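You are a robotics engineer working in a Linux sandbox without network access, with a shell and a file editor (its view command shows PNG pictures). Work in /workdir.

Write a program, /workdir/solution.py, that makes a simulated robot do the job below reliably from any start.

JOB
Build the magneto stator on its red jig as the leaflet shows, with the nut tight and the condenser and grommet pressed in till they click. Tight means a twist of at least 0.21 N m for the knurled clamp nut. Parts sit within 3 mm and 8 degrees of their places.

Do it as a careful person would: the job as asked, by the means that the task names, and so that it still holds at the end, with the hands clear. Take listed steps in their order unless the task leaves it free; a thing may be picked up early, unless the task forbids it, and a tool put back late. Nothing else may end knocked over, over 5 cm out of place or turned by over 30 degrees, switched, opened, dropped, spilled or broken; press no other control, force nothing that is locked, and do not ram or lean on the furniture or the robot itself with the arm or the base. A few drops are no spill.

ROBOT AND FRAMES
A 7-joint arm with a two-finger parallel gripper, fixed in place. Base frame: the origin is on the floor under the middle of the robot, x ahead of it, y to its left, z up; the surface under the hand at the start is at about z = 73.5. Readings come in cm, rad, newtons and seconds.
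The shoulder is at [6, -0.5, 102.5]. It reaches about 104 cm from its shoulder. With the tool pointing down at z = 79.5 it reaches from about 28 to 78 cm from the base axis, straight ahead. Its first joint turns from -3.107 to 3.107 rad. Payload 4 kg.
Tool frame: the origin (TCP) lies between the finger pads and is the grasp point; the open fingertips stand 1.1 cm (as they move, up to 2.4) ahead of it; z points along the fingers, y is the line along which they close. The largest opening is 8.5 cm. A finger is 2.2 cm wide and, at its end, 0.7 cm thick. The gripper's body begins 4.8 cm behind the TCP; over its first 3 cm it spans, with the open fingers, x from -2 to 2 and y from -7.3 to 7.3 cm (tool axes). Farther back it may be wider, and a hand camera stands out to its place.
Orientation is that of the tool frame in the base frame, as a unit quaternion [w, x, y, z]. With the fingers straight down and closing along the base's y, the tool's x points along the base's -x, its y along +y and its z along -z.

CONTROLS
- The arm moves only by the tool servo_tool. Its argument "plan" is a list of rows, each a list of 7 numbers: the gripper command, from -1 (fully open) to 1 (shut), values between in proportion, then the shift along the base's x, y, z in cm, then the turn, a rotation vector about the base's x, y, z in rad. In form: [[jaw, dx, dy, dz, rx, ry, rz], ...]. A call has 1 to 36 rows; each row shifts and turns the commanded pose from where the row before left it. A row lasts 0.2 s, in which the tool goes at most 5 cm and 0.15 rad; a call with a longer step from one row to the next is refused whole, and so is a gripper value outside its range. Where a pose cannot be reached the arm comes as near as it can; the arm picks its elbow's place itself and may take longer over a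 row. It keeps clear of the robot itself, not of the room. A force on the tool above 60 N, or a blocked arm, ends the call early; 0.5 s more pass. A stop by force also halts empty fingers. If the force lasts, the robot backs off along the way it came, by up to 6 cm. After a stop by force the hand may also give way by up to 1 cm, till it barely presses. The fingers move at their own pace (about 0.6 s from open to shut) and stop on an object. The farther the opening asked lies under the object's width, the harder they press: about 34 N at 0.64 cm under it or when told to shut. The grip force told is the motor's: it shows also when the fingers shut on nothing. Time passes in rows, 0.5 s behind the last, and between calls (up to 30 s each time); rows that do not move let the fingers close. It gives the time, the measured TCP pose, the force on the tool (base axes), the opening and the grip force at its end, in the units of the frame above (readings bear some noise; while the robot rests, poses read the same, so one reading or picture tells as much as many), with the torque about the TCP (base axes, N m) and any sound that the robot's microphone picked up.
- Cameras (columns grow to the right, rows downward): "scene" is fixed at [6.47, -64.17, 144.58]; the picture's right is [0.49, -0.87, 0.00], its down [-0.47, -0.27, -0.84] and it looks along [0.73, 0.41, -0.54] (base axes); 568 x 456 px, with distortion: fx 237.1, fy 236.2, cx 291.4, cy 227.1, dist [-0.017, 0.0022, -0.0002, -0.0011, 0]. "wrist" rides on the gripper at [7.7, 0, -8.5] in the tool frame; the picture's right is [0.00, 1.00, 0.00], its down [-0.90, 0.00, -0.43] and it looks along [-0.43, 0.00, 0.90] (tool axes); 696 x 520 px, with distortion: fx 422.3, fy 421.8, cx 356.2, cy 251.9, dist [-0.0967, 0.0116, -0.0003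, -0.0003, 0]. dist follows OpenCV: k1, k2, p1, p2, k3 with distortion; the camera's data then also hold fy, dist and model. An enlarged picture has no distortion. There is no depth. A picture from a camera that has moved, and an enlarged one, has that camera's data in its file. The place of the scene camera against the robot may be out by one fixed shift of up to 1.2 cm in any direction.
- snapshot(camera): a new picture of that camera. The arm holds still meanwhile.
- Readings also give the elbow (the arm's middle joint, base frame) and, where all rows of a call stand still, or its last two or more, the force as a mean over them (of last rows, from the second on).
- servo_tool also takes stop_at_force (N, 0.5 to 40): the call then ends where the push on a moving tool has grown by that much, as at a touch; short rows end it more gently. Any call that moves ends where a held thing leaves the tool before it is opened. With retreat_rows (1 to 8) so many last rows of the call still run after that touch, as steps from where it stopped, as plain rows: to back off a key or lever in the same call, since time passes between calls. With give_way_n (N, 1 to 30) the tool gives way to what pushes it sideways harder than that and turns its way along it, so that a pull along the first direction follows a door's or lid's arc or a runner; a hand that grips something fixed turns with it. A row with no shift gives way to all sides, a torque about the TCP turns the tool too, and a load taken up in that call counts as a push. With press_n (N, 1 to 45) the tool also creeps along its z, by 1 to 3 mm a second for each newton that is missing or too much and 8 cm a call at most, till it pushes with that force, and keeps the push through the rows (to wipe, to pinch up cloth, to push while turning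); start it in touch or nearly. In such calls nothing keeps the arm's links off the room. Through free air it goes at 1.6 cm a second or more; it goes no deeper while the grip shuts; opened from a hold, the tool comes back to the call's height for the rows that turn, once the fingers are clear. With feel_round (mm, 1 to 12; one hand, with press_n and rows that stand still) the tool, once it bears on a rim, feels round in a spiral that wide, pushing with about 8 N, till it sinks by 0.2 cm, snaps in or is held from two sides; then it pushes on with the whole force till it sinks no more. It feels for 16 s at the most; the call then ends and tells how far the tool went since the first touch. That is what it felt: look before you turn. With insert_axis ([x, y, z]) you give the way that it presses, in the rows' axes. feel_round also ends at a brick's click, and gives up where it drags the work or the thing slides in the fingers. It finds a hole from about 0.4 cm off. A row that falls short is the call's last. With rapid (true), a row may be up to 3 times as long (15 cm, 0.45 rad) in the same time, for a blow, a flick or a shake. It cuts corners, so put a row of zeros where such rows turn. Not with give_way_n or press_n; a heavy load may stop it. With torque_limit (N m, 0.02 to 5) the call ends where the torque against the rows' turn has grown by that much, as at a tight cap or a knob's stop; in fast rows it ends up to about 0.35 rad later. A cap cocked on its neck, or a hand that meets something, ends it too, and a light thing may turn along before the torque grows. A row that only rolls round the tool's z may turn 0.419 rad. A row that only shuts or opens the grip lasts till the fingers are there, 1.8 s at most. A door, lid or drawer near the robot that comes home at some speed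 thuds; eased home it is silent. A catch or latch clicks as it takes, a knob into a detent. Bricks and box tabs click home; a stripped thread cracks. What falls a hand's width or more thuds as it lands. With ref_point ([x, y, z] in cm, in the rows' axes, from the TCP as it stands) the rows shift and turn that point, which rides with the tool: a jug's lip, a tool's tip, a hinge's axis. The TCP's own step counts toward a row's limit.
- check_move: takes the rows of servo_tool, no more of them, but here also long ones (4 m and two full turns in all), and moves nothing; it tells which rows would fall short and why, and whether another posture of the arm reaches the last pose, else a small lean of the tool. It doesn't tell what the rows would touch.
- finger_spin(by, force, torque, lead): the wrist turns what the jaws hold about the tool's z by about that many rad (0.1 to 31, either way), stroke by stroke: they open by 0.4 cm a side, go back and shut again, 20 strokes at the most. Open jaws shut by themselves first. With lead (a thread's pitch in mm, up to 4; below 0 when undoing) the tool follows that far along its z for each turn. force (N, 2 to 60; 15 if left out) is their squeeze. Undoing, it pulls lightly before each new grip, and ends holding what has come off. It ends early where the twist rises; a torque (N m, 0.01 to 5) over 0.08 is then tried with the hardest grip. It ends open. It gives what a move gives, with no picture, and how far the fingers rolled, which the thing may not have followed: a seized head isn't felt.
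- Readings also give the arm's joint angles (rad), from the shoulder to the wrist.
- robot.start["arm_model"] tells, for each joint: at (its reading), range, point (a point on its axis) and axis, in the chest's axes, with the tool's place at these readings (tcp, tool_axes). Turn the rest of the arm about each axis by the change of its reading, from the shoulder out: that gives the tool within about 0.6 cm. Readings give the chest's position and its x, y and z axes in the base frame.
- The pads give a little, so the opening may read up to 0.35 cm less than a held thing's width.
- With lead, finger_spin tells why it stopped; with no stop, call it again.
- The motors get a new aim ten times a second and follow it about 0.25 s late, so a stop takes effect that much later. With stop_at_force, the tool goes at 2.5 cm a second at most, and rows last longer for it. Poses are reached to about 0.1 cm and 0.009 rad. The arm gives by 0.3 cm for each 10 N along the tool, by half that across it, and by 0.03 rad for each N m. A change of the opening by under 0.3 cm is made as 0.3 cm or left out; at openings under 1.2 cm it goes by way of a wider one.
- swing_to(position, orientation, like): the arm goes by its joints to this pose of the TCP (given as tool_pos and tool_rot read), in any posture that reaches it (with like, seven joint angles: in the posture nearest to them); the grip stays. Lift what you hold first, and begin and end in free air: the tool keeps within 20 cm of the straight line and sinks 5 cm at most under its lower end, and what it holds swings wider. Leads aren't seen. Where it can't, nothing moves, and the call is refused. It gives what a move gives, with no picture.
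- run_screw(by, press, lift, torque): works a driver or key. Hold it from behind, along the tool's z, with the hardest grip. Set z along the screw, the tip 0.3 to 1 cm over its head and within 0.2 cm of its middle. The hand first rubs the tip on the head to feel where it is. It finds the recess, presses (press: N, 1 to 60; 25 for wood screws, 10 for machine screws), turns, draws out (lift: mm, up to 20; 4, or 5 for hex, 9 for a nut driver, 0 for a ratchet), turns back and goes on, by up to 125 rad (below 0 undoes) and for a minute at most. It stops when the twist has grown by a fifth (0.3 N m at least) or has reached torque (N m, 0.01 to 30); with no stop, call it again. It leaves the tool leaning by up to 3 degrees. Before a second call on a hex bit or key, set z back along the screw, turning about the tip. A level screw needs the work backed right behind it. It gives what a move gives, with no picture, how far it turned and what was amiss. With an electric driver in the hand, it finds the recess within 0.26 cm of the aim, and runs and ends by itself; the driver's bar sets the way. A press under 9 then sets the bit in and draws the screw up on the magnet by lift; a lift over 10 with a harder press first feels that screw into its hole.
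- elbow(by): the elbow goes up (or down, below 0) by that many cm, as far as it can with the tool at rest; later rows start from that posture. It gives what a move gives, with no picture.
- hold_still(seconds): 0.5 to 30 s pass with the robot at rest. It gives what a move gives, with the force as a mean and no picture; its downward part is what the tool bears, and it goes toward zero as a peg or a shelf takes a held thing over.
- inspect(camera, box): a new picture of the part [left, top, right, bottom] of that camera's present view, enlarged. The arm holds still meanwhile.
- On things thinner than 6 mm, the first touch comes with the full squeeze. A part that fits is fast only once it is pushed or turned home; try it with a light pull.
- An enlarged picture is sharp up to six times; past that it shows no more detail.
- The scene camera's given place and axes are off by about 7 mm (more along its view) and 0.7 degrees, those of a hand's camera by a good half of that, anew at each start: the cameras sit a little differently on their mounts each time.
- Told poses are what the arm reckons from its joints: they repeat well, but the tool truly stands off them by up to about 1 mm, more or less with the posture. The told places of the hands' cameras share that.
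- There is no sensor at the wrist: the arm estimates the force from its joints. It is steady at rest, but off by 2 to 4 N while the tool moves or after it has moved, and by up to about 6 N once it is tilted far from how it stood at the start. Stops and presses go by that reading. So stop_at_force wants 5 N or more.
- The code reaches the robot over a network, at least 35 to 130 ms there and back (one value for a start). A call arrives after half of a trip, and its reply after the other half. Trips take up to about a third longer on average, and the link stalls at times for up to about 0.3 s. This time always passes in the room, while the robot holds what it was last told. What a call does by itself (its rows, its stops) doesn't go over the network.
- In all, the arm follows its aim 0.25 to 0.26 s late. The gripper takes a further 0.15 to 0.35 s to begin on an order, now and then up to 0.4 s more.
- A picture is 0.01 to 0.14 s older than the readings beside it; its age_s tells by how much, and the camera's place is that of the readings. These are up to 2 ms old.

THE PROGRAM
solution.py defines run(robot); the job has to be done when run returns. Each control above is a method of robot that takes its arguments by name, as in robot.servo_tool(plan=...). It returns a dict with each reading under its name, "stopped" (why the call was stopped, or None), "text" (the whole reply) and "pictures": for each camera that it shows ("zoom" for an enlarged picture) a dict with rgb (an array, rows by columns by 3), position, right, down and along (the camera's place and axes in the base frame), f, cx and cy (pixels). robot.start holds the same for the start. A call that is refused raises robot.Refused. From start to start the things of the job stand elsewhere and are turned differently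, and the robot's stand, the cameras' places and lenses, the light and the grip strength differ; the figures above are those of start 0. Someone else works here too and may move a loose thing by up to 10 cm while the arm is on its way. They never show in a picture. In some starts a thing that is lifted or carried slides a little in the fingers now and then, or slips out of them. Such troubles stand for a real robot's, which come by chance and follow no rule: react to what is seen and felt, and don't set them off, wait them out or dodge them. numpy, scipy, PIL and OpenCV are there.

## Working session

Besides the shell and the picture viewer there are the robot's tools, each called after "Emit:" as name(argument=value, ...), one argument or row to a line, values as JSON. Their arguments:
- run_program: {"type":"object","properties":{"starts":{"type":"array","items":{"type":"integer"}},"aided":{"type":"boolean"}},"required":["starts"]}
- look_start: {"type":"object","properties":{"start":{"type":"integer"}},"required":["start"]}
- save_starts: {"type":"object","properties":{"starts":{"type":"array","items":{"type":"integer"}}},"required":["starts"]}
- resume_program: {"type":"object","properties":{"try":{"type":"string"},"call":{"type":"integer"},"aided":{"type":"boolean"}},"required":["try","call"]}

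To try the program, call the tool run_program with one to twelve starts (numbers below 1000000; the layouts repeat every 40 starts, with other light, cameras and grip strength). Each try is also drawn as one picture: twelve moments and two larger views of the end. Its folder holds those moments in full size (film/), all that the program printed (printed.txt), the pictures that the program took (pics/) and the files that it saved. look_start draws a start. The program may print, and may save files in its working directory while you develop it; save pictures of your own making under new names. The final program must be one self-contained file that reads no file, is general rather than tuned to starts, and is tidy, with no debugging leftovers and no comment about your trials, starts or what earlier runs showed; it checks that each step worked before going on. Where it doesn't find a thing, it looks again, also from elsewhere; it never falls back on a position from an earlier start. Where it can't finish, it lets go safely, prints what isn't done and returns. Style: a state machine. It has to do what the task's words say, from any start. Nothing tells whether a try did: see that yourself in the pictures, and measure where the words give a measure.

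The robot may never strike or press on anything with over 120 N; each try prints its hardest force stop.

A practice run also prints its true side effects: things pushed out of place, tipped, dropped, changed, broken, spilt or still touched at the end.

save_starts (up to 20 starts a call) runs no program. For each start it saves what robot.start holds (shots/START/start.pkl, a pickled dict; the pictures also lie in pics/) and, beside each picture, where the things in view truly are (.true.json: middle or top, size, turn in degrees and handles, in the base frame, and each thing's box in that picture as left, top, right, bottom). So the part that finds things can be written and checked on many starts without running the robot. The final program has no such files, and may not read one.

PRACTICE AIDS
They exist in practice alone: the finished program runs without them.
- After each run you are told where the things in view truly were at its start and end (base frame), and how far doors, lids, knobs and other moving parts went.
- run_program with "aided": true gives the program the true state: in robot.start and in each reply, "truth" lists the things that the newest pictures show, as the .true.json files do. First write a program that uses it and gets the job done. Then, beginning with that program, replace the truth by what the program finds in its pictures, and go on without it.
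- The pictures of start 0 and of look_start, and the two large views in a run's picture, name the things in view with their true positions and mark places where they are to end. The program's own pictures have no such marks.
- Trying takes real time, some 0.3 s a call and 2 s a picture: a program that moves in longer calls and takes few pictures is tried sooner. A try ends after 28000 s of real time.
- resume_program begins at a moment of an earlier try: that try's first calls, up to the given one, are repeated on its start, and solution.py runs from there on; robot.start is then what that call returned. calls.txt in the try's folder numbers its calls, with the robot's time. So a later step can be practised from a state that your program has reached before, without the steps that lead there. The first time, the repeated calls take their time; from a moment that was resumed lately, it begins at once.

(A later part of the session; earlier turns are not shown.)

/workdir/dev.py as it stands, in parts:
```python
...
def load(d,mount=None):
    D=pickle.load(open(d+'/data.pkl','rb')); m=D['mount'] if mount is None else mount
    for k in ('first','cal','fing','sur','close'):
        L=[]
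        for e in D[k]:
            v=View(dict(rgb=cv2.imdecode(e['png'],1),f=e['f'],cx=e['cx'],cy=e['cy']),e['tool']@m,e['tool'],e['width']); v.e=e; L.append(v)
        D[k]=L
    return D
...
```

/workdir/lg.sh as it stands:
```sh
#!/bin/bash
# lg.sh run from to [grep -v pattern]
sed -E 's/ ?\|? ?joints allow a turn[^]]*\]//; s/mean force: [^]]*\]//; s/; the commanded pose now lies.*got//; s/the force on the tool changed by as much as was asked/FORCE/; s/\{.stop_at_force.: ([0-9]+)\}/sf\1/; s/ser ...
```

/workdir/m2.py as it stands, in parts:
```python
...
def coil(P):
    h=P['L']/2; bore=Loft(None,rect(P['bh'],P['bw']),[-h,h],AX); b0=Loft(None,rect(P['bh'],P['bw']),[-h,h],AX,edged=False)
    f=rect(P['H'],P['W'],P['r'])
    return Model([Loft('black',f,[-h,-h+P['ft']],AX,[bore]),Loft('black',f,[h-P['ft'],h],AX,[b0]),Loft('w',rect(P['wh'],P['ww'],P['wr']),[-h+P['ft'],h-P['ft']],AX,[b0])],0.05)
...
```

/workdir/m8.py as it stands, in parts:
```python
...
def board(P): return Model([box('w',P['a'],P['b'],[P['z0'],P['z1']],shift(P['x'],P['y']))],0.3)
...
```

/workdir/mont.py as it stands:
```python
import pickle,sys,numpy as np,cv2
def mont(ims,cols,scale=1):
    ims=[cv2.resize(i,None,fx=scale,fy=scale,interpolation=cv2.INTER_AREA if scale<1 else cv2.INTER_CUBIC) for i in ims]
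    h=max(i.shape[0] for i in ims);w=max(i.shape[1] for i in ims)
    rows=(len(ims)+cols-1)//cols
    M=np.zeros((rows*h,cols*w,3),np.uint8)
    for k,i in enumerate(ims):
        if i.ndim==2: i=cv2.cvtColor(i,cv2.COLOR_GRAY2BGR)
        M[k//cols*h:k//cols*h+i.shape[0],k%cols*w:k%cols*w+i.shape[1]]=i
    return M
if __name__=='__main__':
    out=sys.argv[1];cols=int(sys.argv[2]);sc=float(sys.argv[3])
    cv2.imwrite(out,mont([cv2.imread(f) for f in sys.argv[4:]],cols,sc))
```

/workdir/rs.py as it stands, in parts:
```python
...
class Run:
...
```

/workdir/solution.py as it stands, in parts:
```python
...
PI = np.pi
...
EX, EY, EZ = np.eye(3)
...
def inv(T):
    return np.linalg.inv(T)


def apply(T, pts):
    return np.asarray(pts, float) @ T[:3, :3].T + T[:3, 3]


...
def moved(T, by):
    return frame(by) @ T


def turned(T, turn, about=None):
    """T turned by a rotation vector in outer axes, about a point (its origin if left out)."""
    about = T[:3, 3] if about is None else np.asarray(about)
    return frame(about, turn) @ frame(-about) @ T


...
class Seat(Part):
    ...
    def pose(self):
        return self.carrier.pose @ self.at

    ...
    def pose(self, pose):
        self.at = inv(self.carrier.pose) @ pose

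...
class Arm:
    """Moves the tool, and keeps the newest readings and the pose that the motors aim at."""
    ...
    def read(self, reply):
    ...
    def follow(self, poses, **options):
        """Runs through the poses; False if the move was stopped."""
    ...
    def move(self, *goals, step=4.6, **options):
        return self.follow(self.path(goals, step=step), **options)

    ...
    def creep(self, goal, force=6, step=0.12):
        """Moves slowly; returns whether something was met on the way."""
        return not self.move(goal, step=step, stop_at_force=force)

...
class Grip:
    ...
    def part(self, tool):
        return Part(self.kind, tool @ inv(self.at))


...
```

```bash
cd /workdir && ./lg.sh 029_start71 630 790 | cut -c1-200 | head -120
```

```text
 630.3 #265 11 [ 13.29 -26.42 8.8 ] F [-0. -0. 0.] w 8.47 e122 q7 0.7
 634.1 #267 15 [ 8.67 -28.76 9.41] F [-1. 0. -1.] w 8.47 e126 q7 2.2
 634.1 study blue coil [ 10.9 -34. -3.1] t0 s29/0.88
 634.1 PICK blue coil p89 
 634.1 plan w2.80 tilt0 camhi u-0.00 d-0.10 play0.55
 640.6 #269 17 [ 10.93 -33.94 2.67] F [-0. -0. 0.] w 3.92 e120 q7 0.7
 640.6 fit105 pick sup 0.93 seen 22 shift [ 0. -0.01 0.01] turn [0. 0.1 0.6]
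 641.6 #271 1 [ 10.87 -34.03 1.69] F [-0. 0. 0.] w 3.92 e120 q7 0.8
 644.0 #272 9 sf7 [ 10.89 -33.95 -0.54] F [-2. 1. 0.] w 3.92 e119 q7 0.7
 645.2 #273 1 [ 10.88 -33.95 -0.54] F [-2. 1. 0.] w 2.81 e119 q7 0.7 
 646.6 #274 4 [ 10.9 -33.99 2.53] F [-1. 0. -1.] w 2.81 e120 q7 0.8
 646.6 CARRY blue coil p90 
 650.5 #275 16 [0.1 6.62 6.9 ] F [-1. 0. 0.] w 2.81 e133 q7 1.1
 650.5 ALIGN blue coil p90 
 650.5 fit106 refit_grip sup 0.98 seen 21 shift [-0.01 0.02 -0.02] turn [1.2 0.5 0.8]
 650.5 fit107 refit_grip sup 0.98 seen 21 shift [ 0.01 0.01 -0.05] turn [ 1. -0.1 0.7]
 650.5 fit108 refit sup 0.86 seen 15 shift [-0.02 0.04 -0. ] turn [-0. 0. 0.2]
 651.5 #277 1 [-0.04 6.71 6.91] F [-1. -0. -0.] w 2.81 e133 q7 1.1
 653.7 #278 8 sf7 [-0.04 6.62 4.37] F [-2. 1. 0.] w 2.81 e132 q7 1.1
 653.7 fit109 refit_grip sup 0.98 seen 21 shift [ 0.01 0. -0.01] turn [0.4 0. 0.2]
 653.7 fit110 refit_grip sup 0.98 seen 21 shift [ 0.01 0. -0.01] turn [ 0.4 -0. 0.2]
 653.7 fit111 refit sup 0.93 seen 16 shift [-0.03 -0.05 -0. ] turn [ 0. 0. -0.2]
 654.8 #280 1 sf7 [-0.03 6.63 4.4 ] F [-1. -0. 0.] w 2.81 e132 q7 1.0
 654.8 INSERT blue coil p92 
 657.7 #281 20 sf7 [-0.16 6.01 4.31] F [-1. 1. -1.] w 2.81 e132 q7 1.1 | stopped in row 12: FORCE
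 658.9 #282 3 [-0.01 6.52 4.34] F [-1. 0. -1.] w 2.81 e132 q7 1.1
 661.9 #283 19 sf7 [-0.03 6.03 4.31] F [-2. 1. 0.] w 2.81 e132 q7 1.1 | stopped in row 12: FORCE
 663.1 #284 3 [-0.17 6.45 4.47] F [-1. -1. -1.] w 2.81 e132 q7 1.0
 665.7 #285 19 sf7 [-0.17 6.25 4.43] F [-1. 1. -1.] w 2.81 e132 q7 1.1 | stopped in row 10: FORCE
 666.6 #286 2 [-0.03 6.49 4.43] F [-1. 1. -0.] w 2.81 e132 q7 1.0
 669.5 #287 19 sf7 [-0.03 6.04 4.31] F [-2. 2. -1.] w 2.81 e132 q7 1.1 | stopped in row 11: FORCE
 670.5 #288 2 [-0.03 6.46 4.63] F [-1. 0. -1.] w 2.81 e132 q7 1.0
 673.1 #289 19 sf7 [-0.1 6.25 4.57] F [-2. 2. 0.] w 2.81 e132 q7 1.1 | stopped in row 10: FORCE
 674.1 #290 2 [-0.15 6.47 4.29] F [-1. 1. 0.] w 2.81 e132 q7 1.0
 676.9 #291 19 sf7 [-0.13 5.99 4.31] F [-2. 1. -0.] w 2.81 e132 q7 1.1 | stopped in row 11: FORCE
 678.1 #292 3 [-0.04 6.52 4.31] F [-1. -0. -0.] w 2.81 e132 q7 1.0
 681.2 #293 19 sf7 [-0.04 6.01 4.31] F [-1. 1. -1.] w 2.81 e132 q7 1.1 | stopped in row 12: FORCE
 682.4 #294 3 [-0.18 6.52 4.51] F [-1. -0. -1.] w 2.81 e132 q7 1.0
 684.8 #295 19 sf7 [-0.19 6.25 4.46] F [-1. 1. -2.] w 2.81 e132 q7 1.1 | stopped in row 9: FORCE
 685.8 #296 2 [0.05 6.46 4.46] F [-0. 0. -2.] w 2.81 e132 q7 1.0
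 688.3 #297 19 sf7 [0.02 6.23 4.5 ] F [ 0. 1. -2.] w 2.81 e132 q7 1.1 | stopped in row 9: FORCE
 689.5 #298 3 sf25 [0.02 6.81 4.47] F [ 0. -1. -1.] w 2.81 e132 q7 1.0
 690.9 #299 4 [0.01 6.83 7.47] F [-1. 1. -1.] w 2.81 e133 q7 1.1
 690.9 CARRY blue coil p92 
 691.9 #300 2 [-0.07 6.6 6.99] F [-1. -0. -0.] w 2.81 e133 q7 1.1
 691.9 ALIGN blue coil p92 
 691.9 fit112 refit_grip sup 0.99 seen 22 shift [ 0.01 -0. -0.01] turn [0.1 0.1 0.1]
 691.9 fit113 refit_grip sup 0.99 seen 21 shift [ 0.01 -0. -0.01] turn [0. 0.1 0.1]
 691.9 fit114 refit sup 0.88 seen 15 shift [ 0. -0.01 -0. ] turn [-0. 0. 0.2]
 693.0 #302 1 [-0.07 6.6 7.02] F [-1. -1. -1.] w 2.81 e133 q7 1.1
 695.1 #303 8 sf7 [-0.15 6.58 4.37] F [-2. -0. 0.] w 2.81 e132 q7 1.0
 695.1 fit115 refit_grip sup 0.98 seen 21 shift [ 0.01 -0. -0.02] turn [0.3 0.1 0.1]
 695.1 fit116 refit_grip sup 0.98 seen 21 shift [ 0.02 -0. -0.02] turn [0.3 0. 0.1]
 695.1 fit117 refit sup 0.92 seen 17 shift [-0.02 0.01 -0. ] turn [ 0. 0. -0.2]
 696.2 #305 1 sf7 [-0.16 6.6 4.35] F [-2. -0. -1.] w 2.81 e132 q7 1.0
 696.2 INSERT blue coil p94 
 699.2 #306 20 sf7 [-0.11 5.98 4.32] F [-1. 1. -2.] w 2.81 e132 q7 1.1 | stopped in row 12: FORCE
 700.4 #307 3 [-0.16 6.52 4.23] F [-1. -0. -1.] w 2.81 e132 q7 1.0
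 703.4 #308 19 sf7 [-0.16 5.98 4.25] F [-1. 2. -1.] w 2.81 e132 q7 1.1 | stopped in row 12: FORCE
 704.6 #309 3 [-0.27 6.49 4.31] F [-1. -1. -1.] w 2.81 e132 q7 1.0
 707.4 #310 19 sf7 [-0.19 6.07 4.35] F [-0. 1. -2.] w 2.81 e132 q7 1.1 | stopped in row 11: FORCE
 708.4 #311 2 [-0.09 6.46 4.4 ] F [-1. -1. -1.] w 2.81 e132 q7 1.0
 711.1 #312 19 sf7 [-0.04 5.98 4.32] F [-2. 1. -1.] w 2.81 e132 q7 1.1 | stopped in row 10: FORCE
 712.3 #313 3 [-0.11 6.52 4.64] F [-1. -0. -0.] w 2.81 e132 q7 1.0
 714.8 #314 19 sf7 [-0.16 6.26 4.63] F [-1. 1. -2.] w 2.81 e132 q7 1.1 | stopped in row 10: FORCE
 716.0 #315 3 [-0.28 6.47 4.18] F [-1. 1. -2.] w 2.81 e132 q7 1.0
 719.3 #316 19 sf7 [-0.15 5.96 4.24] F [-0. 1. -1.] w 2.81 e132 q7 1.1 | stopped in row 13: FORCE
 720.5 #317 3 [-0.06 6.47 4.2 ] F [-1. 1. -1.] w 2.81 e132 q7 1.0
 723.6 #318 19 sf7 [-0.07 5.99 4.2 ] F [-1. 2. -0.] w 2.81 e132 q7 1.1 | stopped in row 12: FORCE
 724.8 #319 3 [-0.33 6.52 4.57] F [-1. -1. -0.] w 2.81 e132 q7 1.0
 727.3 #320 19 sf7 [-0.3 6.24 4.5 ] F [-1. 1. -0.] w 2.81 e132 q7 1.1 | stopped in row 10: FORCE
 728.5 #321 2 [0.05 6.48 4.53] F [-2. 1. 0.] w 2.81 e132 q7 1.0
 731.1 #322 19 sf7 [0.07 6.24 4.47] F [-2. 2. -0.] w 2.81 e132 q7 1.0 | stopped in row 10: FORCE
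 732.3 #323 3 sf25 [0.04 6.77 4.55] F [-2. 0. 1.] w 2.81 e132 q7 1.0
 733.7 #324 4 [0.02 6.74 7.55] F [-1. -0. -1.] w 2.81 e133 q7 1.1
 733.7 CARRY blue coil p94 
 734.8 #325 2 [-0.12 6.62 7.01] F [-1. 0. -1.] w 2.81 e133 q7 1.1
 734.8 ALIGN blue coil p94 
 734.8 fit118 refit_grip sup 0.98 seen 22 shift [ 0.01 0. -0.01] turn [-0.3 0.1 -0.2]
 734.8 fit119 refit_grip sup 0.98 seen 21 shift [ 0.01 0. -0.02] turn [-0.3 0. -0.2]
 734.8 fit120 refit sup 0.89 seen 15 shift [ 0.06 -0.02 -0. ] turn [-0. 0. 0.2]
 735.9 #327 1 [-0.15 6.6 6.99] F [-1. 1. -1.] w 2.81 e133 q7 1.1
 738.0 #328 8 sf7 [-0.13 6.65 4.39] F [-1. -0. -1.] w 2.81 e132 q7 1.0
 738.0 fit121 refit_grip sup 0.97 seen 22 shift [ 0.01 -0. -0.02] turn [ 0.1 -0. 0.1]
 738.0 fit122 refit_grip sup 0.98 seen 21 shift [ 0.01 -0. -0.02] turn [ 0.1 -0. 0. ]
 738.0 fit123 refit sup 0.92 seen 17 shift [-0.04 0.01 -0. ] turn [ 0. 0. -0.2]
 739.1 #330 1 sf7 [-0.12 6.6 4.4 ] F [-0. -1. -1.] w 2.81 e132 q7 1.0
 739.1 INSERT blue coil p96 
 742.4 #331 20 sf7 [-0.16 5.97 4.31] F [-0. 1. -1.] w 2.81 e132 q7 1.1 | stopped in row 13: FORCE
 743.5 #332 3 [-0.08 6.42 4.27] F [-1. -1. -0.] w 2.81 e132 q7 1.0
 746.5 #333 19 sf7 [-0.09 5.99 4.21] F [-1. 0. -1.] w 2.81 e132 q7 1.1 | stopped in row 12: FORCE
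 747.7 #334 3 [-0.38 6.53 4.39] F [-0. -0. -0.] w 2.81 e132 q7 1.0
 750.2 #335 19 sf7 [-0.42 6.22 4.41] F [-1. 1. 0.] w 2.81 e133 q7 1.0 | stopped in row 9: FORCE
 751.4 #336 3 [0.25 6.49 4.37] F [-1. 0. -1.] w 2.81 e132 q7 1.0
 754.0 #337 19 sf7 [0.2 6.21 4.33] F [-2. 1. -1.] w 2.81 e132 q7 1.1 | stopped in row 10: FORCE
 755.2 #338 3 [-0.09 6.5 4.68] F [-1. -0. -2.] w 2.81 e132 q7 1.0
 757.9 #339 19 sf7 [-0.14 6.24 4.62] F [-1. 1. -2.] w 2.81 e132 q7 1.0 | stopped in row 11: FORCE
 759.1 #340 3 [-0.33 6.43 4.17] F [-1. -0. -1.] w 2.81 e132 q7 1.0
 761.9 #341 19 sf7 [-0.37 6.17 4.12] F [-1. 0. -0.] w 2.81 e132 q7 1.1 | stopped in row 11: FORCE
 763.1 #342 3 [0.23 6.46 4.19] F [-1. 1. -1.] w 2.81 e132 q7 1.0
 765.7 #343 19 sf7 [0.18 6.23 4.15] F [-2. 2. -1.] w 2.81 e132 q7 1.0 | stopped in row 10: FORCE
 766.9 #344 3 [-0.35 6.54 4.62] F [-1. 1. -1.] w 2.81 e133 q7 1.0
 769.5 #345 19 sf7 [-0.37 6.23 4.63] F [-0. 1. -0.] w 2.81 e133 q7 1.0 | stopped in row 10: FORCE
 770.7 #346 3 [0.18 6.54 4.59] F [ 0. -1. 0.] w 2.81 e132 q7 1.0
 773.2 #347 19 sf7 [0.14 6.22 4.63] F [-1. 0. -0.] w 2.81 e132 q7 1.1 | stopped in row 10: FORCE
 774.4 #348 3 sf25 [0.19 6.78 4.66] F [-2. -0. -1.] w 2.81 e132 q7 1.0
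 775.8 #349 4 [0.15 6.8 7.61] F [-1. 0. -1.] w 2.81 e133 q7 1.1
 775.8 SET_DOWN blue coil p96 
 778.0 #350 7 [-4.13 18.07 2.35] F [-1. 0. -1.] w 2.81 e131 q7 0.8
 778.0 fit124 refit_grip sup 0.96 seen 21 shift [ 0.04 -0. -0.06] turn [ 0.2 -0.1 -0.1]
 778.0 fit125 refit_grip sup 0.94 seen 21 shift [ 0.04 -0. -0.07] turn [-0.1 -0.1 -0.2]
 779.0 #352 1 [-4.08 18.09 1.1 ] F [-1. 0. -0.] w 2.81 e130 q7 0.8
 782.2 #353 15 sf5 [-4.06 18.05 0.44] F [-1. 0. 1.] w 2.81 e130 q7 0.8 | stopped in row 13: FORCE
 782.2 LEAVE blue coil p97 
 783.4 #354 1 [-4.06 18.05 0.44] F [-1. 0. 0.] w 3.67 e130 q7 0.8 
 784.6 #355 3 [-4.07 18.09 4.47] F [-1. 1. -1.] w 3.67 e132 q7 0.8
 784.6 LOCATE blue coil p97 
 786.7 #356 7 [-2.46 23.44 10.34] F [-1. -0. -1.] w 8.52 e131 q7 0.6
 789.7 #358 11 [-7.91 22.02 10.43] F [-2. 0. -1.] w 8.52 e134 q7 1.4
 789.7 study blue coil [-4. 18. -2.1] t0 s33/0.96
```

```bash
cd /workdir; ls runs | tr '\n' ' '; ls probes
```

```text
002_start1 004_start0 005_start0 006_start0 007_start0 008_start0 009_start1 009_start33 009_start5 010_start42 010_start44 010_start52 010_start54 010_start56 010_start58 010_start61 010_start67 010_start70 010_start75 010_start78 010_start79 011_start0 011_start1 011_start5 012_start1 013_start0 013_start1 013_start2 013_start3 013_start4 013_start5 014_start2 014_start36 015_start10 015_start12 015_start14 015_start2 015_start6 015_start7 015_start8 015_start9 016_start7 017_start7 018_start7 019_start7 020_start7 021_start7 022_start11 022_start13 022_start15 022_start16 022_start17 022_start18 022_start19 022_start20 022_start6 022_start8 024_start21 024_start22 024_start23 024_start24 024_start25 024_start26 024_start27 024_start28 024_start29 024_start30 025_start31 025_start32 025_start34 025_start35 025_start37 025_start38 025_start39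 025_start40 026_start41 026_start43 026_start45 026_start71 026_start73 026_start74 026_start76 026_start77 027_start71 028_start71 029_start41 029_start44 029_start71 029_start73 029_start76 029_start77 collect.py
debug.py
noise.py
```

```bash
cd /workdir && grep -n "feel" src_015/*.py src_022/*.py | head -20; cat lg.sh ev.sh pv.py; nproc; free -g
```

```text
src_015/30_arm.py:140:    def feel(self, way, force):
src_015/30_arm.py:142:        self.follow([self.aim] * 2, press_n=force, feel_round=3, insert_axis=way.tolist())
src_015/70_job.py:365:            arm.feel(seat.way, 10)
src_022/30_arm.py:141:    def feel(self):
src_022/30_arm.py:143:        self.follow([self.aim] * 2, press_n=10, feel_round=2, insert_axis=[0, 0, -1])
src_022/70_job.py:363:            arm.feel()
#!/bin/bash
# lg.sh run from to [grep -v pattern]
sed -E 's/ ?\|? ?joints allow a turn[^]]*\]//; s/mean force: [^]]*\]//; s/; the commanded pose now lies.*got//; s/the force on the tool changed by as much as was asked/FORCE/; s/\{.stop_at_force.: ([0-9]+)\}/sf\1/; s/servo_ //; s/  +/ /g' /workdir/runs/$1/log.txt | awk -v a=${2:-0} -v b=${3:-99999} '$1+0>=a && $1+0<=b'
#!/bin/bash
# ev.sh run... : compact state sequence per seat; only lines that differ from the plain sequence
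for r in "$@"; do python3 - "$r" <<'P'
import sys,re
r=sys.argv[1]; cur=None; out=[]
ab={'CHOOSE':'c','LOCATE':'l','PICK':'p','CARRY':'y','ALIGN':'a','INSERT':'i','CHECK':'k','PUSH_COIL':'u','TIGHTEN':'t','PRESS':'P','SET_DOWN':'D','LEAVE':'v','REVIEW':'r','SEARCH':'S','SURVEY':'V','MAKE_ROOM':'M','NEXT_SEAT':'','FIND_JIG':'j','CALIBRATE':'b','FINISH':'f','NUDGE':'N','SEARCH_STATOR':'T','DROP':' *'}
for l in open(f'/workdir/runs/{r}/log.txt'):
    m=re.match(r'\s*([\d.]+) ([A-Z_]{4,}) (.*?)\s*p\d+',l)
    if m:
        t,s,k=m.groups()
        if s=='NEXT_SEAT' or cur is None: cur=[float(t),'','']; out.append(cur)
        if s in ab: cur[2]+=ab[s]; cur[1]=cur[1] or (k if s!='NEXT_SEAT' else '')
        else: cur[2]+='[%s %s]'%(s[:3],' '.join(k.split()[-3:]))
    elif 'since the first touch' in l and '#' in l: cur[2]+='~'
    elif 'heard' in l and '#' in l: cur[2]+='<%s>'%re.search(r'heard: ([\w ,]+)',l).group(1).strip()
    elif 'Error' in l: cur[2]+=l.strip()
plain=('clpyaik','clpyaiuk','clpyaitk','clpyai<snap>k','clpyai<click>k','r','f','jbV','')
print(r,'|',' | '.join('%.0f %s %s'%(t,k[:6],s) for t,k,s in out if s not in plain))
P
done
"""pv.py cols scale crop run:n,n ... -> v/a.png ; n = picture number in the log (pN), fN = fit picture"""
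import sys,glob,os,cv2
from mont import mont
ims=[]; c=float(sys.argv[3])
for a in sys.argv[4:]:
    r,ns=a.split(':'); fs=sorted(glob.glob(f'runs/{r}/pics/*zoom.png'),key=lambda f:int(os.path.basename(f).split('_')[0]))
    for n in ns.split(','):
        im=cv2.imread(f'runs/{r}/fit/{int(n[1:]):03d}.jpg')[:,:696] if n[0]=='f' else cv2.resize(cv2.imread(fs[int(n)-1]),(696,520))
        im=im[int(260*(1-c)):int(260*(1+c)),int(348*(1-c)):int(348*(1+c))].copy(); cv2.putText(im,n,(4,im.shape[0]-8),0,0.8,(255,255,255),2); ims.append(im)
cv2.imwrite('v/a.png',mont(ims,int(sys.argv[1]),float(sys.argv[2])))
2
               total        used        free      shared  buff/cache   available
Mem:               3           0           3           0           0           3
Swap:              0           0           0
```

```bash
cd /workdir && ls runs/029_start71 | head; sed -n 276,284p runs/029_start71/calls.txt | cut -c1-200; cat rs.py | head -40; cat dev.py | head -30
```

```text
calls.txt
film
film.png
fit
log.txt
pics
printed.txt
solution.py
state.pkl
276 650.5 s inspect
277 651.5 s servo_tool
278 653.7 s servo_tool
279 653.8 s inspect
280 654.8 s servo_tool
281 657.7 s servo_tool
282 658.9 s servo_tool
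283 661.9 s servo_tool
284 663.1 s servo_tool
"""Replay of a run's state.pkl: R=Run('013_start4'); R.view(n); B,arm,S=R.at(t)"""
from dev import *
import time
KN={k.name:k for k in KINDS}
class Run:
    def __init__(s,r):
        s.r=r; d=pickle.load(open(f'runs/{r}/state.pkl','rb')); s.states=d['states']; s.views={v[0]:v for v in d['views']}
        s.files=sorted(glob.glob(f'runs/{r}/pics/*zoom.png'),key=lambda f:int(os.path.basename(f).split('_')[0])); s.start=int(r.split('start')[1])
    def view(s,n):
        _,t,pose,tool,w=s.views[n]; return View(loadpic(s.files[n-1]),pose,tool,w)
    def at(s,t,k=-1):
        S=[x for x in s.states if x['t']<=t+0.06]; S=[x for x in S if x['t']==S[-1]['t']][k]
        B=Bench.__new__(Bench); B.jig=Part(Kind('jig',JIG,[],[]),S['jig']); B.board=S.get('board',S['jig']); B.colour=S['colour']; B.leaflet=S['leaflet']
        full=leaflet_steps(B.jig); B.seats=[]; i=0
        for name,at,filled in S['seats']:
            while full[i].kind.name!=name: i+=1
            full[i].at,full[i].filled=at,filled; B.seats.append(full[i]); i+=1
        B.rack=[Seat(PEG,Seat(Kind('rack',FIXTURES,[],[]),B.jig,shift(),0),at,1.25,.7,tilt=MOST_TILT) for at in RACK_HOLES]
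        B.loose=[Part(KN[n],T) for n,T in S['loose']]; B.lumps=[Part(KN[n],T) for n,T in S['lumps']]
        class FR: start=pickle.load(open('shots/0/start.pkl','rb'))
        arm=Arm(FR); arm.pose=arm.aim=S['tool']; arm.roll=S['roll']
        S=dict(S); S['seat']=None if S['seat'] is None else B.seats[S['seat']]
        if S['part']: S['part']=next((p for p in B.loose if np.allclose(p.pose,S['part'][1])),Part(KN[S['part'][0]],S['part'][1]))
        if S['grip']: S['grip']=Grip(KN[S['grip'][0]],*S['grip'][1:])
        return B,arm,S
def desc(B,p): return '%s %s t%.0f s%.1f/%.2f'%(p.kind.name,apply(inv(B.jig.pose),p.middle).round(1),np.degrees(np.arccos(np.clip(p.pose[2,2],-1,1))),p.score,p.support)
import glob,json,os,sys,pickle
_g=globals()
for _f in sorted(glob.glob('/workdir/src/*.py')):
    exec(compile(open(_f).read(),_f,'exec'),_g)
from mont import mont
def loadpic(f):
    d=json.load(open(f[:-4]+'.json')); d['rgb']=cv2.imread(f)[...,::-1].copy(); return d
np.set_printoptions(suppress=True,precision=3,linewidth=160)
def draw(view,edges=(),scores=(),gamma=0.8):
    im=(255*(view.rgb[...,::-1]/255.)**gamma).astype(np.uint8).copy()
    for e,sc in zip(edges,scores):
        for (u,w),s in zip(e.uv,sc): cv2.circle(im,(int(u*8),int(w*8)),8,(0,255,0) if s>.15 else (0,0,255),-1,cv2.LINE_AA,3)
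    return im
def over(view,things,gamma=0.8,reach=3):
    E=[Edges(view,m,p,reach,()) for m,p in things]
    return draw(view,E,[e.match(np.zeros(6),1.5)[1] for e in E],gamma)
def truth(s):
    th={}
    for c in ('scene','wrist'):
        for t in json.load(open(f'/workdir/shots/{s%40}/pics/000_{c}.true.json'))['things']: th[(t['name'],tuple(t['centre']))]=t
    return list(th.values())
def load(d,mount=None):
    D=pickle.load(open(d+'/data.pkl','rb')); m=D['mount'] if mount is None else mount
    for k in ('first','cal','fing','sur','close'):
        L=[]
        for e in D[k]:
            v=View(dict(rgb=cv2.imdecode(e['png'],1),f=e['f'],cx=e['cx'],cy=e['cy']),e['tool']@m,e['tool'],e['width']); v.e=e; L.append(v)
        D[k]=L
    return D
def pfit(make,P,items,free,reaches=(0.4,0.25,0.15,0.1,0.06,0.04,0.03),psig=0.3):
```

```bash
cd /workdir && cat > probes/coil.py <<'EOF'

np.set_printoptions(suppress=True, precision=3, linewidth=200)
def run(robot):
    import pickle
    robot.start.setdefault('arm_model', MODEL)
    arm = Arm(robot); arm.asked = 0
    out = open('log.txt', 'w', buffering=1)
    def P(*a): print(*a, file=out)
    base = arm.pose
    def loc(): return apply(inv(BOARDF), arm.pose[:3, 3])
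    def at(x, y, z, roll=0): 
        T = moved(base, apply(BOARDF, (x, y, z)) - base[:3, 3])
        return turned(T, BOARDF[:3, 1] * roll, T[:3, 3] - 2.45 * EZ)
    def back(x, z, roll=0):
        p = loc()
        if p[1] < 6.2: arm.move(moved(arm.aim, BOARDF[:3, 1] * (6.4 - p[1])), step=0.4)
        arm.move(at(x, 6.5, z, roll), step=0.5)
    P('start', loc())
    for z in (4.14, 4.19, 4.24, 4.29, 4.34):
        row = []
        for x in (-0.19, -0.14, -0.09, -0.04, 0.01):
            back(x, z); a = loc(); arm.creep(at(x, 5.6, z), 7, 0.1); p = loc()
            row.append('(%.2f %.2f)->%.2f(%.2f %.2f)' % (a[0], a[2], p[1], p[0], p[2]))
        P(' '.join(row))
    def wiggle(r, roll, force):
        T = arm.pose; way = -BOARDF[:3, 1]
        poses = []
        for k in range(1, 25):
            a = k * PI / 4
            U = moved(T, way * (0.04 + 0.012 * k) + r * min(k / 3, 1) * (np.cos(a) * BOARDF[:3, 0] + np.sin(a) * EZ))
            poses.append(turned(U, way * roll * np.sin(a / 2.5), U[:3, 3] - 2.45 * EZ))
        arm.follow(poses, stop_at_force=force)
    offs = [(-0.19, 4.34), (0.01, 4.34), (-0.19, 4.16), (0.01, 4.16), (-0.09, 4.37), (-0.22, 4.25)]
    for name in ('f14', 'wig', 'wigroll', 'press'):
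        row = []
        for x, z in offs:
            back(x, z); arm.creep(at(x, 5.6, z), 7, 0.1); p = loc()
            if p[1] > 5.7:
                if name == 'f14': arm.creep(at(p[0], 5.6, p[2]), 14, 0.05)
                if name == 'wig': wiggle(0.07, 0, 10)
                if name == 'wigroll': wiggle(0.07, 0.03, 10)
                if name == 'press': wiggle(0.11, 0, 14)
            q = loc(); row.append('%.2f>%.2f(%.2f %.2f)%s' % (p[1], q[1], q[0], q[2], 'F' if arm.stopped else ''))
        P(name, ' '.join(row), arm.width)
    back(-0.09, 4.25)
EOF
cat > /tmp/b.py <<'EOF'
from rs import *
R=Run('029_start71'); B,arm,S=R.at(654.8)
m=pickle.load(open('shots/0/start.pkl','rb'))['arm_model']
src=''.join(open(f).read() for f in sorted(glob.glob('src/*.py'))[:4])
src+='\nBOARDF=np.array(%r)\nMODEL=%r\n'%(B.board.tolist(),{'point':np.array(m['point']).tolist()})+open('probes/coil.py').read()
open('solution.py','w').write(src)
print(apply(inv(B.board),S['grip'].part(S['tool']).middle), apply(inv(B.board),S['tool'][:3,3]), apply(inv(B.board),S['seat'].middle))
EOF
PYTHONPATH=/workdir python3 /tmp/b.py; python3 -m pyflakes solution.py
```

```text
Traceback (most recent call last):
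  File "/tmp/b.py", line 1, in <module>
    from rs import *
  File "/workdir/rs.py", line 2, in <module>
    from dev import *
  File "/workdir/dev.py", line 4, in <module>
    exec(compile(open(_f).read(),_f,'exec'),_g)
    ~~~~^^^^^^^^^^^^^^^^^^^^^^^^^^^^^^^^^^^^^^^
  File "/workdir/src/00_head.py", line 7, in <module>
    import cv2
ModuleNotFoundError: No module named 'cv2'
python3.13: No module named pyflakes
```

Emit:
resume_program(
  try="029_start71",
  call=280,
)

```text
start 71: the program crashed; ended at 655 s after 0 calls; force stops 0; side effects: mag coil3 is still touched; picture: runs/030_start71/film.png
truly, at the start (base frame, cm): stator back plate middle [65.0, 30.5, 75.1], turned -90.0 degrees; six pole core middle [47.5, 23.8, 75.5], turned -61.0 degrees; thick clamp washer middle [51.5, 34.5, 75.5], turned -90.0 degrees; green charge coil middle [48.9, -3.1, 75.6], turned 33.0 degrees; white locking peg middle [58.7, -9.0, 75.6], turned -11.0 degrees; copper lighting coil middle [43.0, 5.3, 74.9], turned -70.0 degrees; white locking peg middle [42.5, 12.3, 74.6], turned -155.0 degrees; copper lighting coil middle [52.1, -22.1, 75.6], turned -145.0 degrees; white locking peg middle [65.8, -8.2, 75.6], turned -31.0 degrees; blue battery coil middle [68.9, -27.0, 74.6], turned 22.0 degrees; white locking peg middle [66.7, -12.6, 75.6], turned -111.0 degrees; copper lighting coil middle [57.0, -12.5, 75.6], turned -90.0 degrees; white locking peg middle [54.8, -27.0, 74.6], turned -20.0 degrees; copper lighting coil middle [76.1, -17.8, 74.3], turned -68.0 degrees; white locking peg middle [70.8, -21.1, 75.6], turned 1.0 degrees; black pulse pickup middle [70.7, 15.0, 75.3], turned 7.0 degrees
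truly, at the end (base frame, cm): stator back plate middle [58.0, 7.0, 78.3], turned -90.0 degrees; six pole core middle [58.0, 7.0, 79.9], turned -90.0 degrees; thick clamp washer middle [58.0, 7.0, 81.1], turned -112.0 degrees; green charge coil middle [48.9, -3.1, 75.6], turned 33.0 degrees; white locking peg middle [58.7, -9.0, 75.6], turned -11.0 degrees; copper lighting coil middle [43.0, 5.3, 74.9], turned -70.0 degrees; white locking peg middle [42.5, 12.3, 74.6], turned -155.0 degrees; copper lighting coil middle [52.1, -22.1, 75.6], turned -145.0 degrees; blue battery coil middle [58.1, 13.7, 79.6], turned 91.0 degrees; copper lighting coil middle [57.0, -12.5, 75.6], turned -90.0 degrees; white locking peg middle [54.8, -27.0, 74.6], turned -20.0 degrees; copper lighting coil middle [76.1, -17.8, 74.3], turned -68.0 degrees; black pulse pickup middle [70.7, 15.0, 75.3], turned 7.0 degrees; yellow terminal block middle [75.6, -13.1, 74.7], turned -178.0 degrees; knurled clamp nut middle [58.0, 7.0, 82.0], turned -7.0 degrees; silver condenser middle [71.0, -2.5, 75.3], turned -137.0 degrees
Traceback (most recent call last):
  File "solution.py", line 2443, in run
    job = _T['job'] = Job(_Robot(robot))
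                      ~~~^^^^^^^^^^^^^^^
  File "solution.py", line 1791, in __init__
    self.eyes = Eyes(self.arm)
                ~~~~^^^^^^^^^^
  File "solution.py", line 895, in __init__
    self.arm, self.lens = arm, arm.robot.start['pictures']['wrist']
                               ~~~~~~~~~~~~~~~~~~~~~~~~~~~^^^^^^^^^
KeyError: 'wrist'
```

```bash
cd /workdir; echo "PP=$PYTHONPATH"; grep -n "seats\[0\].tried" src/50_find.py; grep -n "or grip.kind.is_wide" src/70_job.py; ls probes /tmp/b.py; cp /tmp/b.py q25.py && python3 q25.py && tail -5 solution.py && wc -l solution.py
```

```text
529:        top = self.seats[0] if self.seats[0].filled or self.seats[0].tried else self.jig
383:            shows = bench.refit([view], seat.carrier, load) or grip.kind.is_wide
/tmp/b.py

probes:
coil.py
collect.py
debug.py
noise.py
[0.075 6.583 1.884] [-0.031  6.635  4.397] [0.007 3.411 1.867]
                if name == 'wigroll': wiggle(0.07, 0.03, 10)
                if name == 'press': wiggle(0.11, 0, 14)
            q = loc(); row.append('%.2f>%.2f(%.2f %.2f)%s' % (p[1], q[1], q[0], q[2], 'F' if arm.stopped else ''))
        P(name, ' '.join(row), arm.width)
    back(-0.09, 4.25)
754 solution.py
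```

Emit:
resume_program(
  try="029_start71",
  call=280,
)

```text
start 71: the program ran to its end; ended at 1002 s after 170 calls; force stops 0; side effects: mag coil3 is still touched; picture: runs/031_start71/film.png
truly, at the start (base frame, cm): stator back plate middle [65.0, 30.5, 75.1], turned -90.0 degrees; six pole core middle [47.5, 23.8, 75.5], turned -61.0 degrees; thick clamp washer middle [51.5, 34.5, 75.5], turned -90.0 degrees; green charge coil middle [48.9, -3.1, 75.6], turned 33.0 degrees; white locking peg middle [58.7, -9.0, 75.6], turned -11.0 degrees; copper lighting coil middle [43.0, 5.3, 74.9], turned -70.0 degrees; white locking peg middle [42.5, 12.3, 74.6], turned -155.0 degrees; copper lighting coil middle [52.1, -22.1, 75.6], turned -145.0 degrees; white locking peg middle [65.8, -8.2, 75.6], turned -31.0 degrees; blue battery coil middle [68.9, -27.0, 74.6], turned 22.0 degrees; white locking peg middle [66.7, -12.6, 75.6], turned -111.0 degrees; copper lighting coil middle [57.0, -12.5, 75.6], turned -90.0 degrees; white locking peg middle [54.8, -27.0, 74.6], turned -20.0 degrees; copper lighting coil middle [76.1, -17.8, 74.3], turned -68.0 degrees; white locking peg middle [70.8, -21.1, 75.6], turned 1.0 degrees; black pulse pickup middle [70.7, 15.0, 75.3], turned 7.0 degrees
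truly, at the end (base frame, cm): stator back plate middle [58.0, 6.8, 78.3], turned -90.0 degrees; six pole core middle [58.0, 6.8, 79.9], turned -90.0 degrees; thick clamp washer middle [57.9, 6.7, 81.1], turned -112.0 degrees; green charge coil middle [48.9, -3.3, 75.6], turned 34.0 degrees; white locking peg middle [58.7, -9.2, 75.6], turned -10.0 degrees; copper lighting coil middle [43.0, 5.3, 74.9], turned -70.0 degrees; white locking peg middle [42.5, 12.3, 74.6], turned -155.0 degrees; copper lighting coil middle [52.1, -22.3, 75.6], turned -145.0 degrees; blue battery coil middle [58.0, 13.5, 79.4], turned 91.0 degrees; copper lighting coil middle [57.0, -12.7, 75.6], turned -90.0 degrees; white locking peg middle [54.8, -27.0, 74.6], turned -20.0 degrees; copper lighting coil middle [76.1, -17.8, 74.3], turned -68.0 degrees; black pulse pickup middle [70.7, 14.8, 75.3], turned 7.0 degrees; yellow terminal block middle [75.6, -13.1, 74.7], turned -178.0 degrees; knurled clamp nut middle [58.0, 6.7, 82.0], turned -6.0 degrees; silver condenser middle [71.0, -2.6, 75.3], turned -137.0 degrees
```

```bash
cd /workdir && cat runs/031_start71/log.txt
```

```text
start [-0.021  6.665  4.377]
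(-0.20 4.13)->6.02(-0.18 4.21) (-0.17 4.12)->6.02(-0.15 4.22) (-0.12 4.00)->6.25(-0.17 4.01) (0.02 4.12)->6.03(-0.03 4.21) (0.10 4.05)->5.99(-0.03 4.21)
(-0.15 4.15)->6.01(-0.14 4.19) (-0.10 4.10)->5.97(-0.14 4.20) (-0.11 4.11)->6.00(-0.10 4.21) (-0.01 4.11)->6.00(-0.06 4.23) (-0.03 4.06)->5.97(-0.04 4.22)
(-0.13 4.17)->5.97(-0.12 4.20) (-0.11 4.20)->5.62(-0.14 4.22) (-0.12 4.21)->5.59(-0.13 4.22) (-0.07 4.21)->5.60(-0.02 4.23) (0.04 4.25)->5.99(-0.03 4.19)
(-0.10 4.33)->5.98(-0.14 4.28) (-0.15 4.35)->5.96(-0.12 4.31) (-0.04 4.39)->5.66(-0.11 4.29) (-0.08 4.30)->5.95(-0.07 4.30) (0.04 4.30)->5.96(-0.03 4.30)
(-0.09 4.42)->5.94(-0.16 4.31) (-0.13 4.40)->5.93(-0.13 4.33) (-0.10 4.40)->5.95(-0.13 4.33) (-0.04 4.39)->5.95(-0.05 4.32) (0.01 4.33)->5.94(-0.01 4.35)
f14 5.95>5.92(-0.14 4.33) 5.96>5.93(-0.03 4.34) 5.92>5.90(-0.15 4.23) 5.91>5.91(-0.06 4.21) 5.87>5.90(-0.14 4.32) 6.12>5.94(-0.18 4.33) 2.81
wig 5.91>5.86(-0.18 4.32) 5.90>5.87(-0.03 4.33) 5.86>5.25(-0.07 4.22) 6.10>5.90(-0.04 4.19) 5.83>5.82(-0.05 4.33) 5.83>5.81(-0.18 4.22) 2.81
wigroll 5.84>5.81(-0.22 4.30) 5.81>5.79(-0.13 4.31) 5.82>5.79(-0.22 4.24) 5.81>5.78(-0.10 4.22) 6.03>5.99(-0.25 4.53) 5.77>5.49(-0.19 4.22) 2.81
press 5.76>5.45(-0.18 4.24) 5.78>5.40(-0.05 4.28) 5.75>5.48(-0.06 4.20) 5.75>5.47(-0.05 4.20) 5.63>5.63(-0.08 4.31) 5.75>5.40(-0.12 4.22) 2.81
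```

```bash
cd /workdir && python3 - <<'EOF'
s=open('probes/coil.py').read()
i=s.index("    for z in (4.14")
s=s[:i]+'''    way = -BOARDF[:3, 1]
    def wiggle(r, pre, n=8, turns=2):
        T = arm.pose; poses = []
        for k in range(1, n * turns + 1):
            a = k * 2 * PI / n
            poses.append(moved(T, way * pre + r * (np.cos(a) * BOARDF[:3, 0] + np.sin(a) * EZ)))
        arm.follow(poses + [moved(T, way * pre)])
    def cross_(r, pre):
        T = arm.pose; poses = []
        for a, b in ((0, -1), (0, 1), (0, 0), (1, 0), (-1, 0), (0, 0), (1, 1), (-1, -1), (0, 0), (1, -1), (-1, 1), (0, 0)):
            poses += [moved(T, way * pre + r * (a * BOARDF[:3, 0] + b * EZ))] * (2 if a or b else 1)
        arm.follow(poses)
    offs = [(-0.19, 4.34), (0.01, 4.34), (-0.19, 4.16), (0.01, 4.16), (-0.09, 4.36), (-0.2, 4.25), (0.02, 4.25), (-0.09, 4.14)]
    for name, f in (('r12p08', lambda: wiggle(0.12, 0.08)), ('r16p08', lambda: wiggle(0.16, 0.08)), ('r12p15', lambda: wiggle(0.12, 0.15)), ('r18p15', lambda: wiggle(0.18, 0.15)),
                    ('x15p08', lambda: cross_(0.15, 0.08)), ('x15p15', lambda: cross_(0.15, 0.15))):
        row = []
        for x, z in offs:
            back(x, z); arm.move(at(x, 6.45, z)); arm.creep(at(x, 5.5, z), 7, 0.1); p = loc()
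            if arm.stopped:
                f(); w = loc(); F = arm.force @ BOARDF[:3, :3]
                arm.creep(moved(arm.aim, way * 0.5), 7, 0.1); q = loc()
                row.append('%.2f>%.2f(%.0f)>%.2f%s' % (p[1], w[1], F[1], q[1], 'F' if arm.stopped else ''))
            else: row.append('in')
        P(name, ' '.join(row), arm.width)
    back(-0.09, 4.25)
'''
open('probes/coil.py','w').write(s)
EOF
python3 q25.py
```

```text
[0.075 6.583 1.884] [-0.031  6.635  4.397] [0.007 3.411 1.867]
```

Emit:
resume_program(
  try="029_start71",
  call=280,
)

```text
start 71: the program ran to its end; ended at 1068 s after 235 calls; force stops 0; side effects: mag coil3 is still touched; picture: runs/032_start71/film.png
truly, at the start (base frame, cm): stator back plate middle [65.0, 30.5, 75.1], turned -90.0 degrees; six pole core middle [47.5, 23.8, 75.5], turned -61.0 degrees; thick clamp washer middle [51.5, 34.5, 75.5], turned -90.0 degrees; green charge coil middle [48.9, -3.1, 75.6], turned 33.0 degrees; white locking peg middle [58.7, -9.0, 75.6], turned -11.0 degrees; copper lighting coil middle [43.0, 5.3, 74.9], turned -70.0 degrees; white locking peg middle [42.5, 12.3, 74.6], turned -155.0 degrees; copper lighting coil middle [52.1, -22.1, 75.6], turned -145.0 degrees; white locking peg middle [65.8, -8.2, 75.6], turned -31.0 degrees; blue battery coil middle [68.9, -27.0, 74.6], turned 22.0 degrees; white locking peg middle [66.7, -12.6, 75.6], turned -111.0 degrees; copper lighting coil middle [57.0, -12.5, 75.6], turned -90.0 degrees; white locking peg middle [54.8, -27.0, 74.6], turned -20.0 degrees; copper lighting coil middle [76.1, -17.8, 74.3], turned -68.0 degrees; white locking peg middle [70.8, -21.1, 75.6], turned 1.0 degrees; black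 pulse pickup middle [70.7, 15.0, 75.3], turned 7.0 degrees
truly, at the end (base frame, cm): stator back plate middle [58.0, 6.8, 78.3], turned -90.0 degrees; six pole core middle [58.0, 6.8, 79.9], turned -90.0 degrees; thick clamp washer middle [57.9, 6.8, 81.1], turned -112.0 degrees; green charge coil middle [48.9, -3.2, 75.6], turned 34.0 degrees; white locking peg middle [58.7, -9.1, 75.6], turned -10.0 degrees; copper lighting coil middle [43.0, 5.3, 74.9], turned -70.0 degrees; white locking peg middle [42.5, 12.3, 74.6], turned -155.0 degrees; copper lighting coil middle [52.1, -22.2, 75.6], turned -145.0 degrees; blue battery coil middle [58.0, 13.5, 79.4], turned 91.0 degrees; copper lighting coil middle [57.0, -12.6, 75.6], turned -90.0 degrees; white locking peg middle [54.8, -27.0, 74.6], turned -20.0 degrees; copper lighting coil middle [76.1, -17.8, 74.3], turned -68.0 degrees; black pulse pickup middle [70.7, 14.9, 75.3], turned 7.0 degrees; yellow terminal block middle [75.6, -13.1, 74.7], turned -178.0 degrees; knurled clamp nut middle [58.0, 6.8, 82.0], turned -6.0 degrees; silver condenser middle [71.0, -2.6, 75.3], turned -137.0 degrees
```

```bash
cd /workdir && cat runs/032_start71/log.txt
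```

```text
start [-0.021  6.665  4.377]
r12p08 6.21>6.14(-0)>5.99 5.98>5.89(0)>5.45 in 5.99>5.98(3)>5.98F in 5.97>5.86(1)>5.41 in 5.97>5.88(0)>5.46 2.81
r16p08 5.97>5.87(-0)>5.45 5.97>5.88(1)>5.47 5.95>5.84(1)>5.41 in 5.92>5.87(0)>5.42 5.94>5.85(-0)>5.37 in 5.96>5.87(-1)>5.44 2.81
r12p15 5.93>5.77(0)>5.35 in in 5.96>5.97(3)>5.94F in 5.88>5.89(3)>5.87F 5.92>5.78(0)>5.35 5.92>5.93(4)>5.92 2.81
r18p15 5.89>5.69(0)>5.23 5.90>5.74(0)>5.21 5.90>5.72(0)>5.25 in in 5.86>5.74(-1)>5.25 in in 2.81
x15p08 in in in in in in in in 2.81
x15p15 in 5.86>5.85(5)>5.83 in in in in in in 2.81
```

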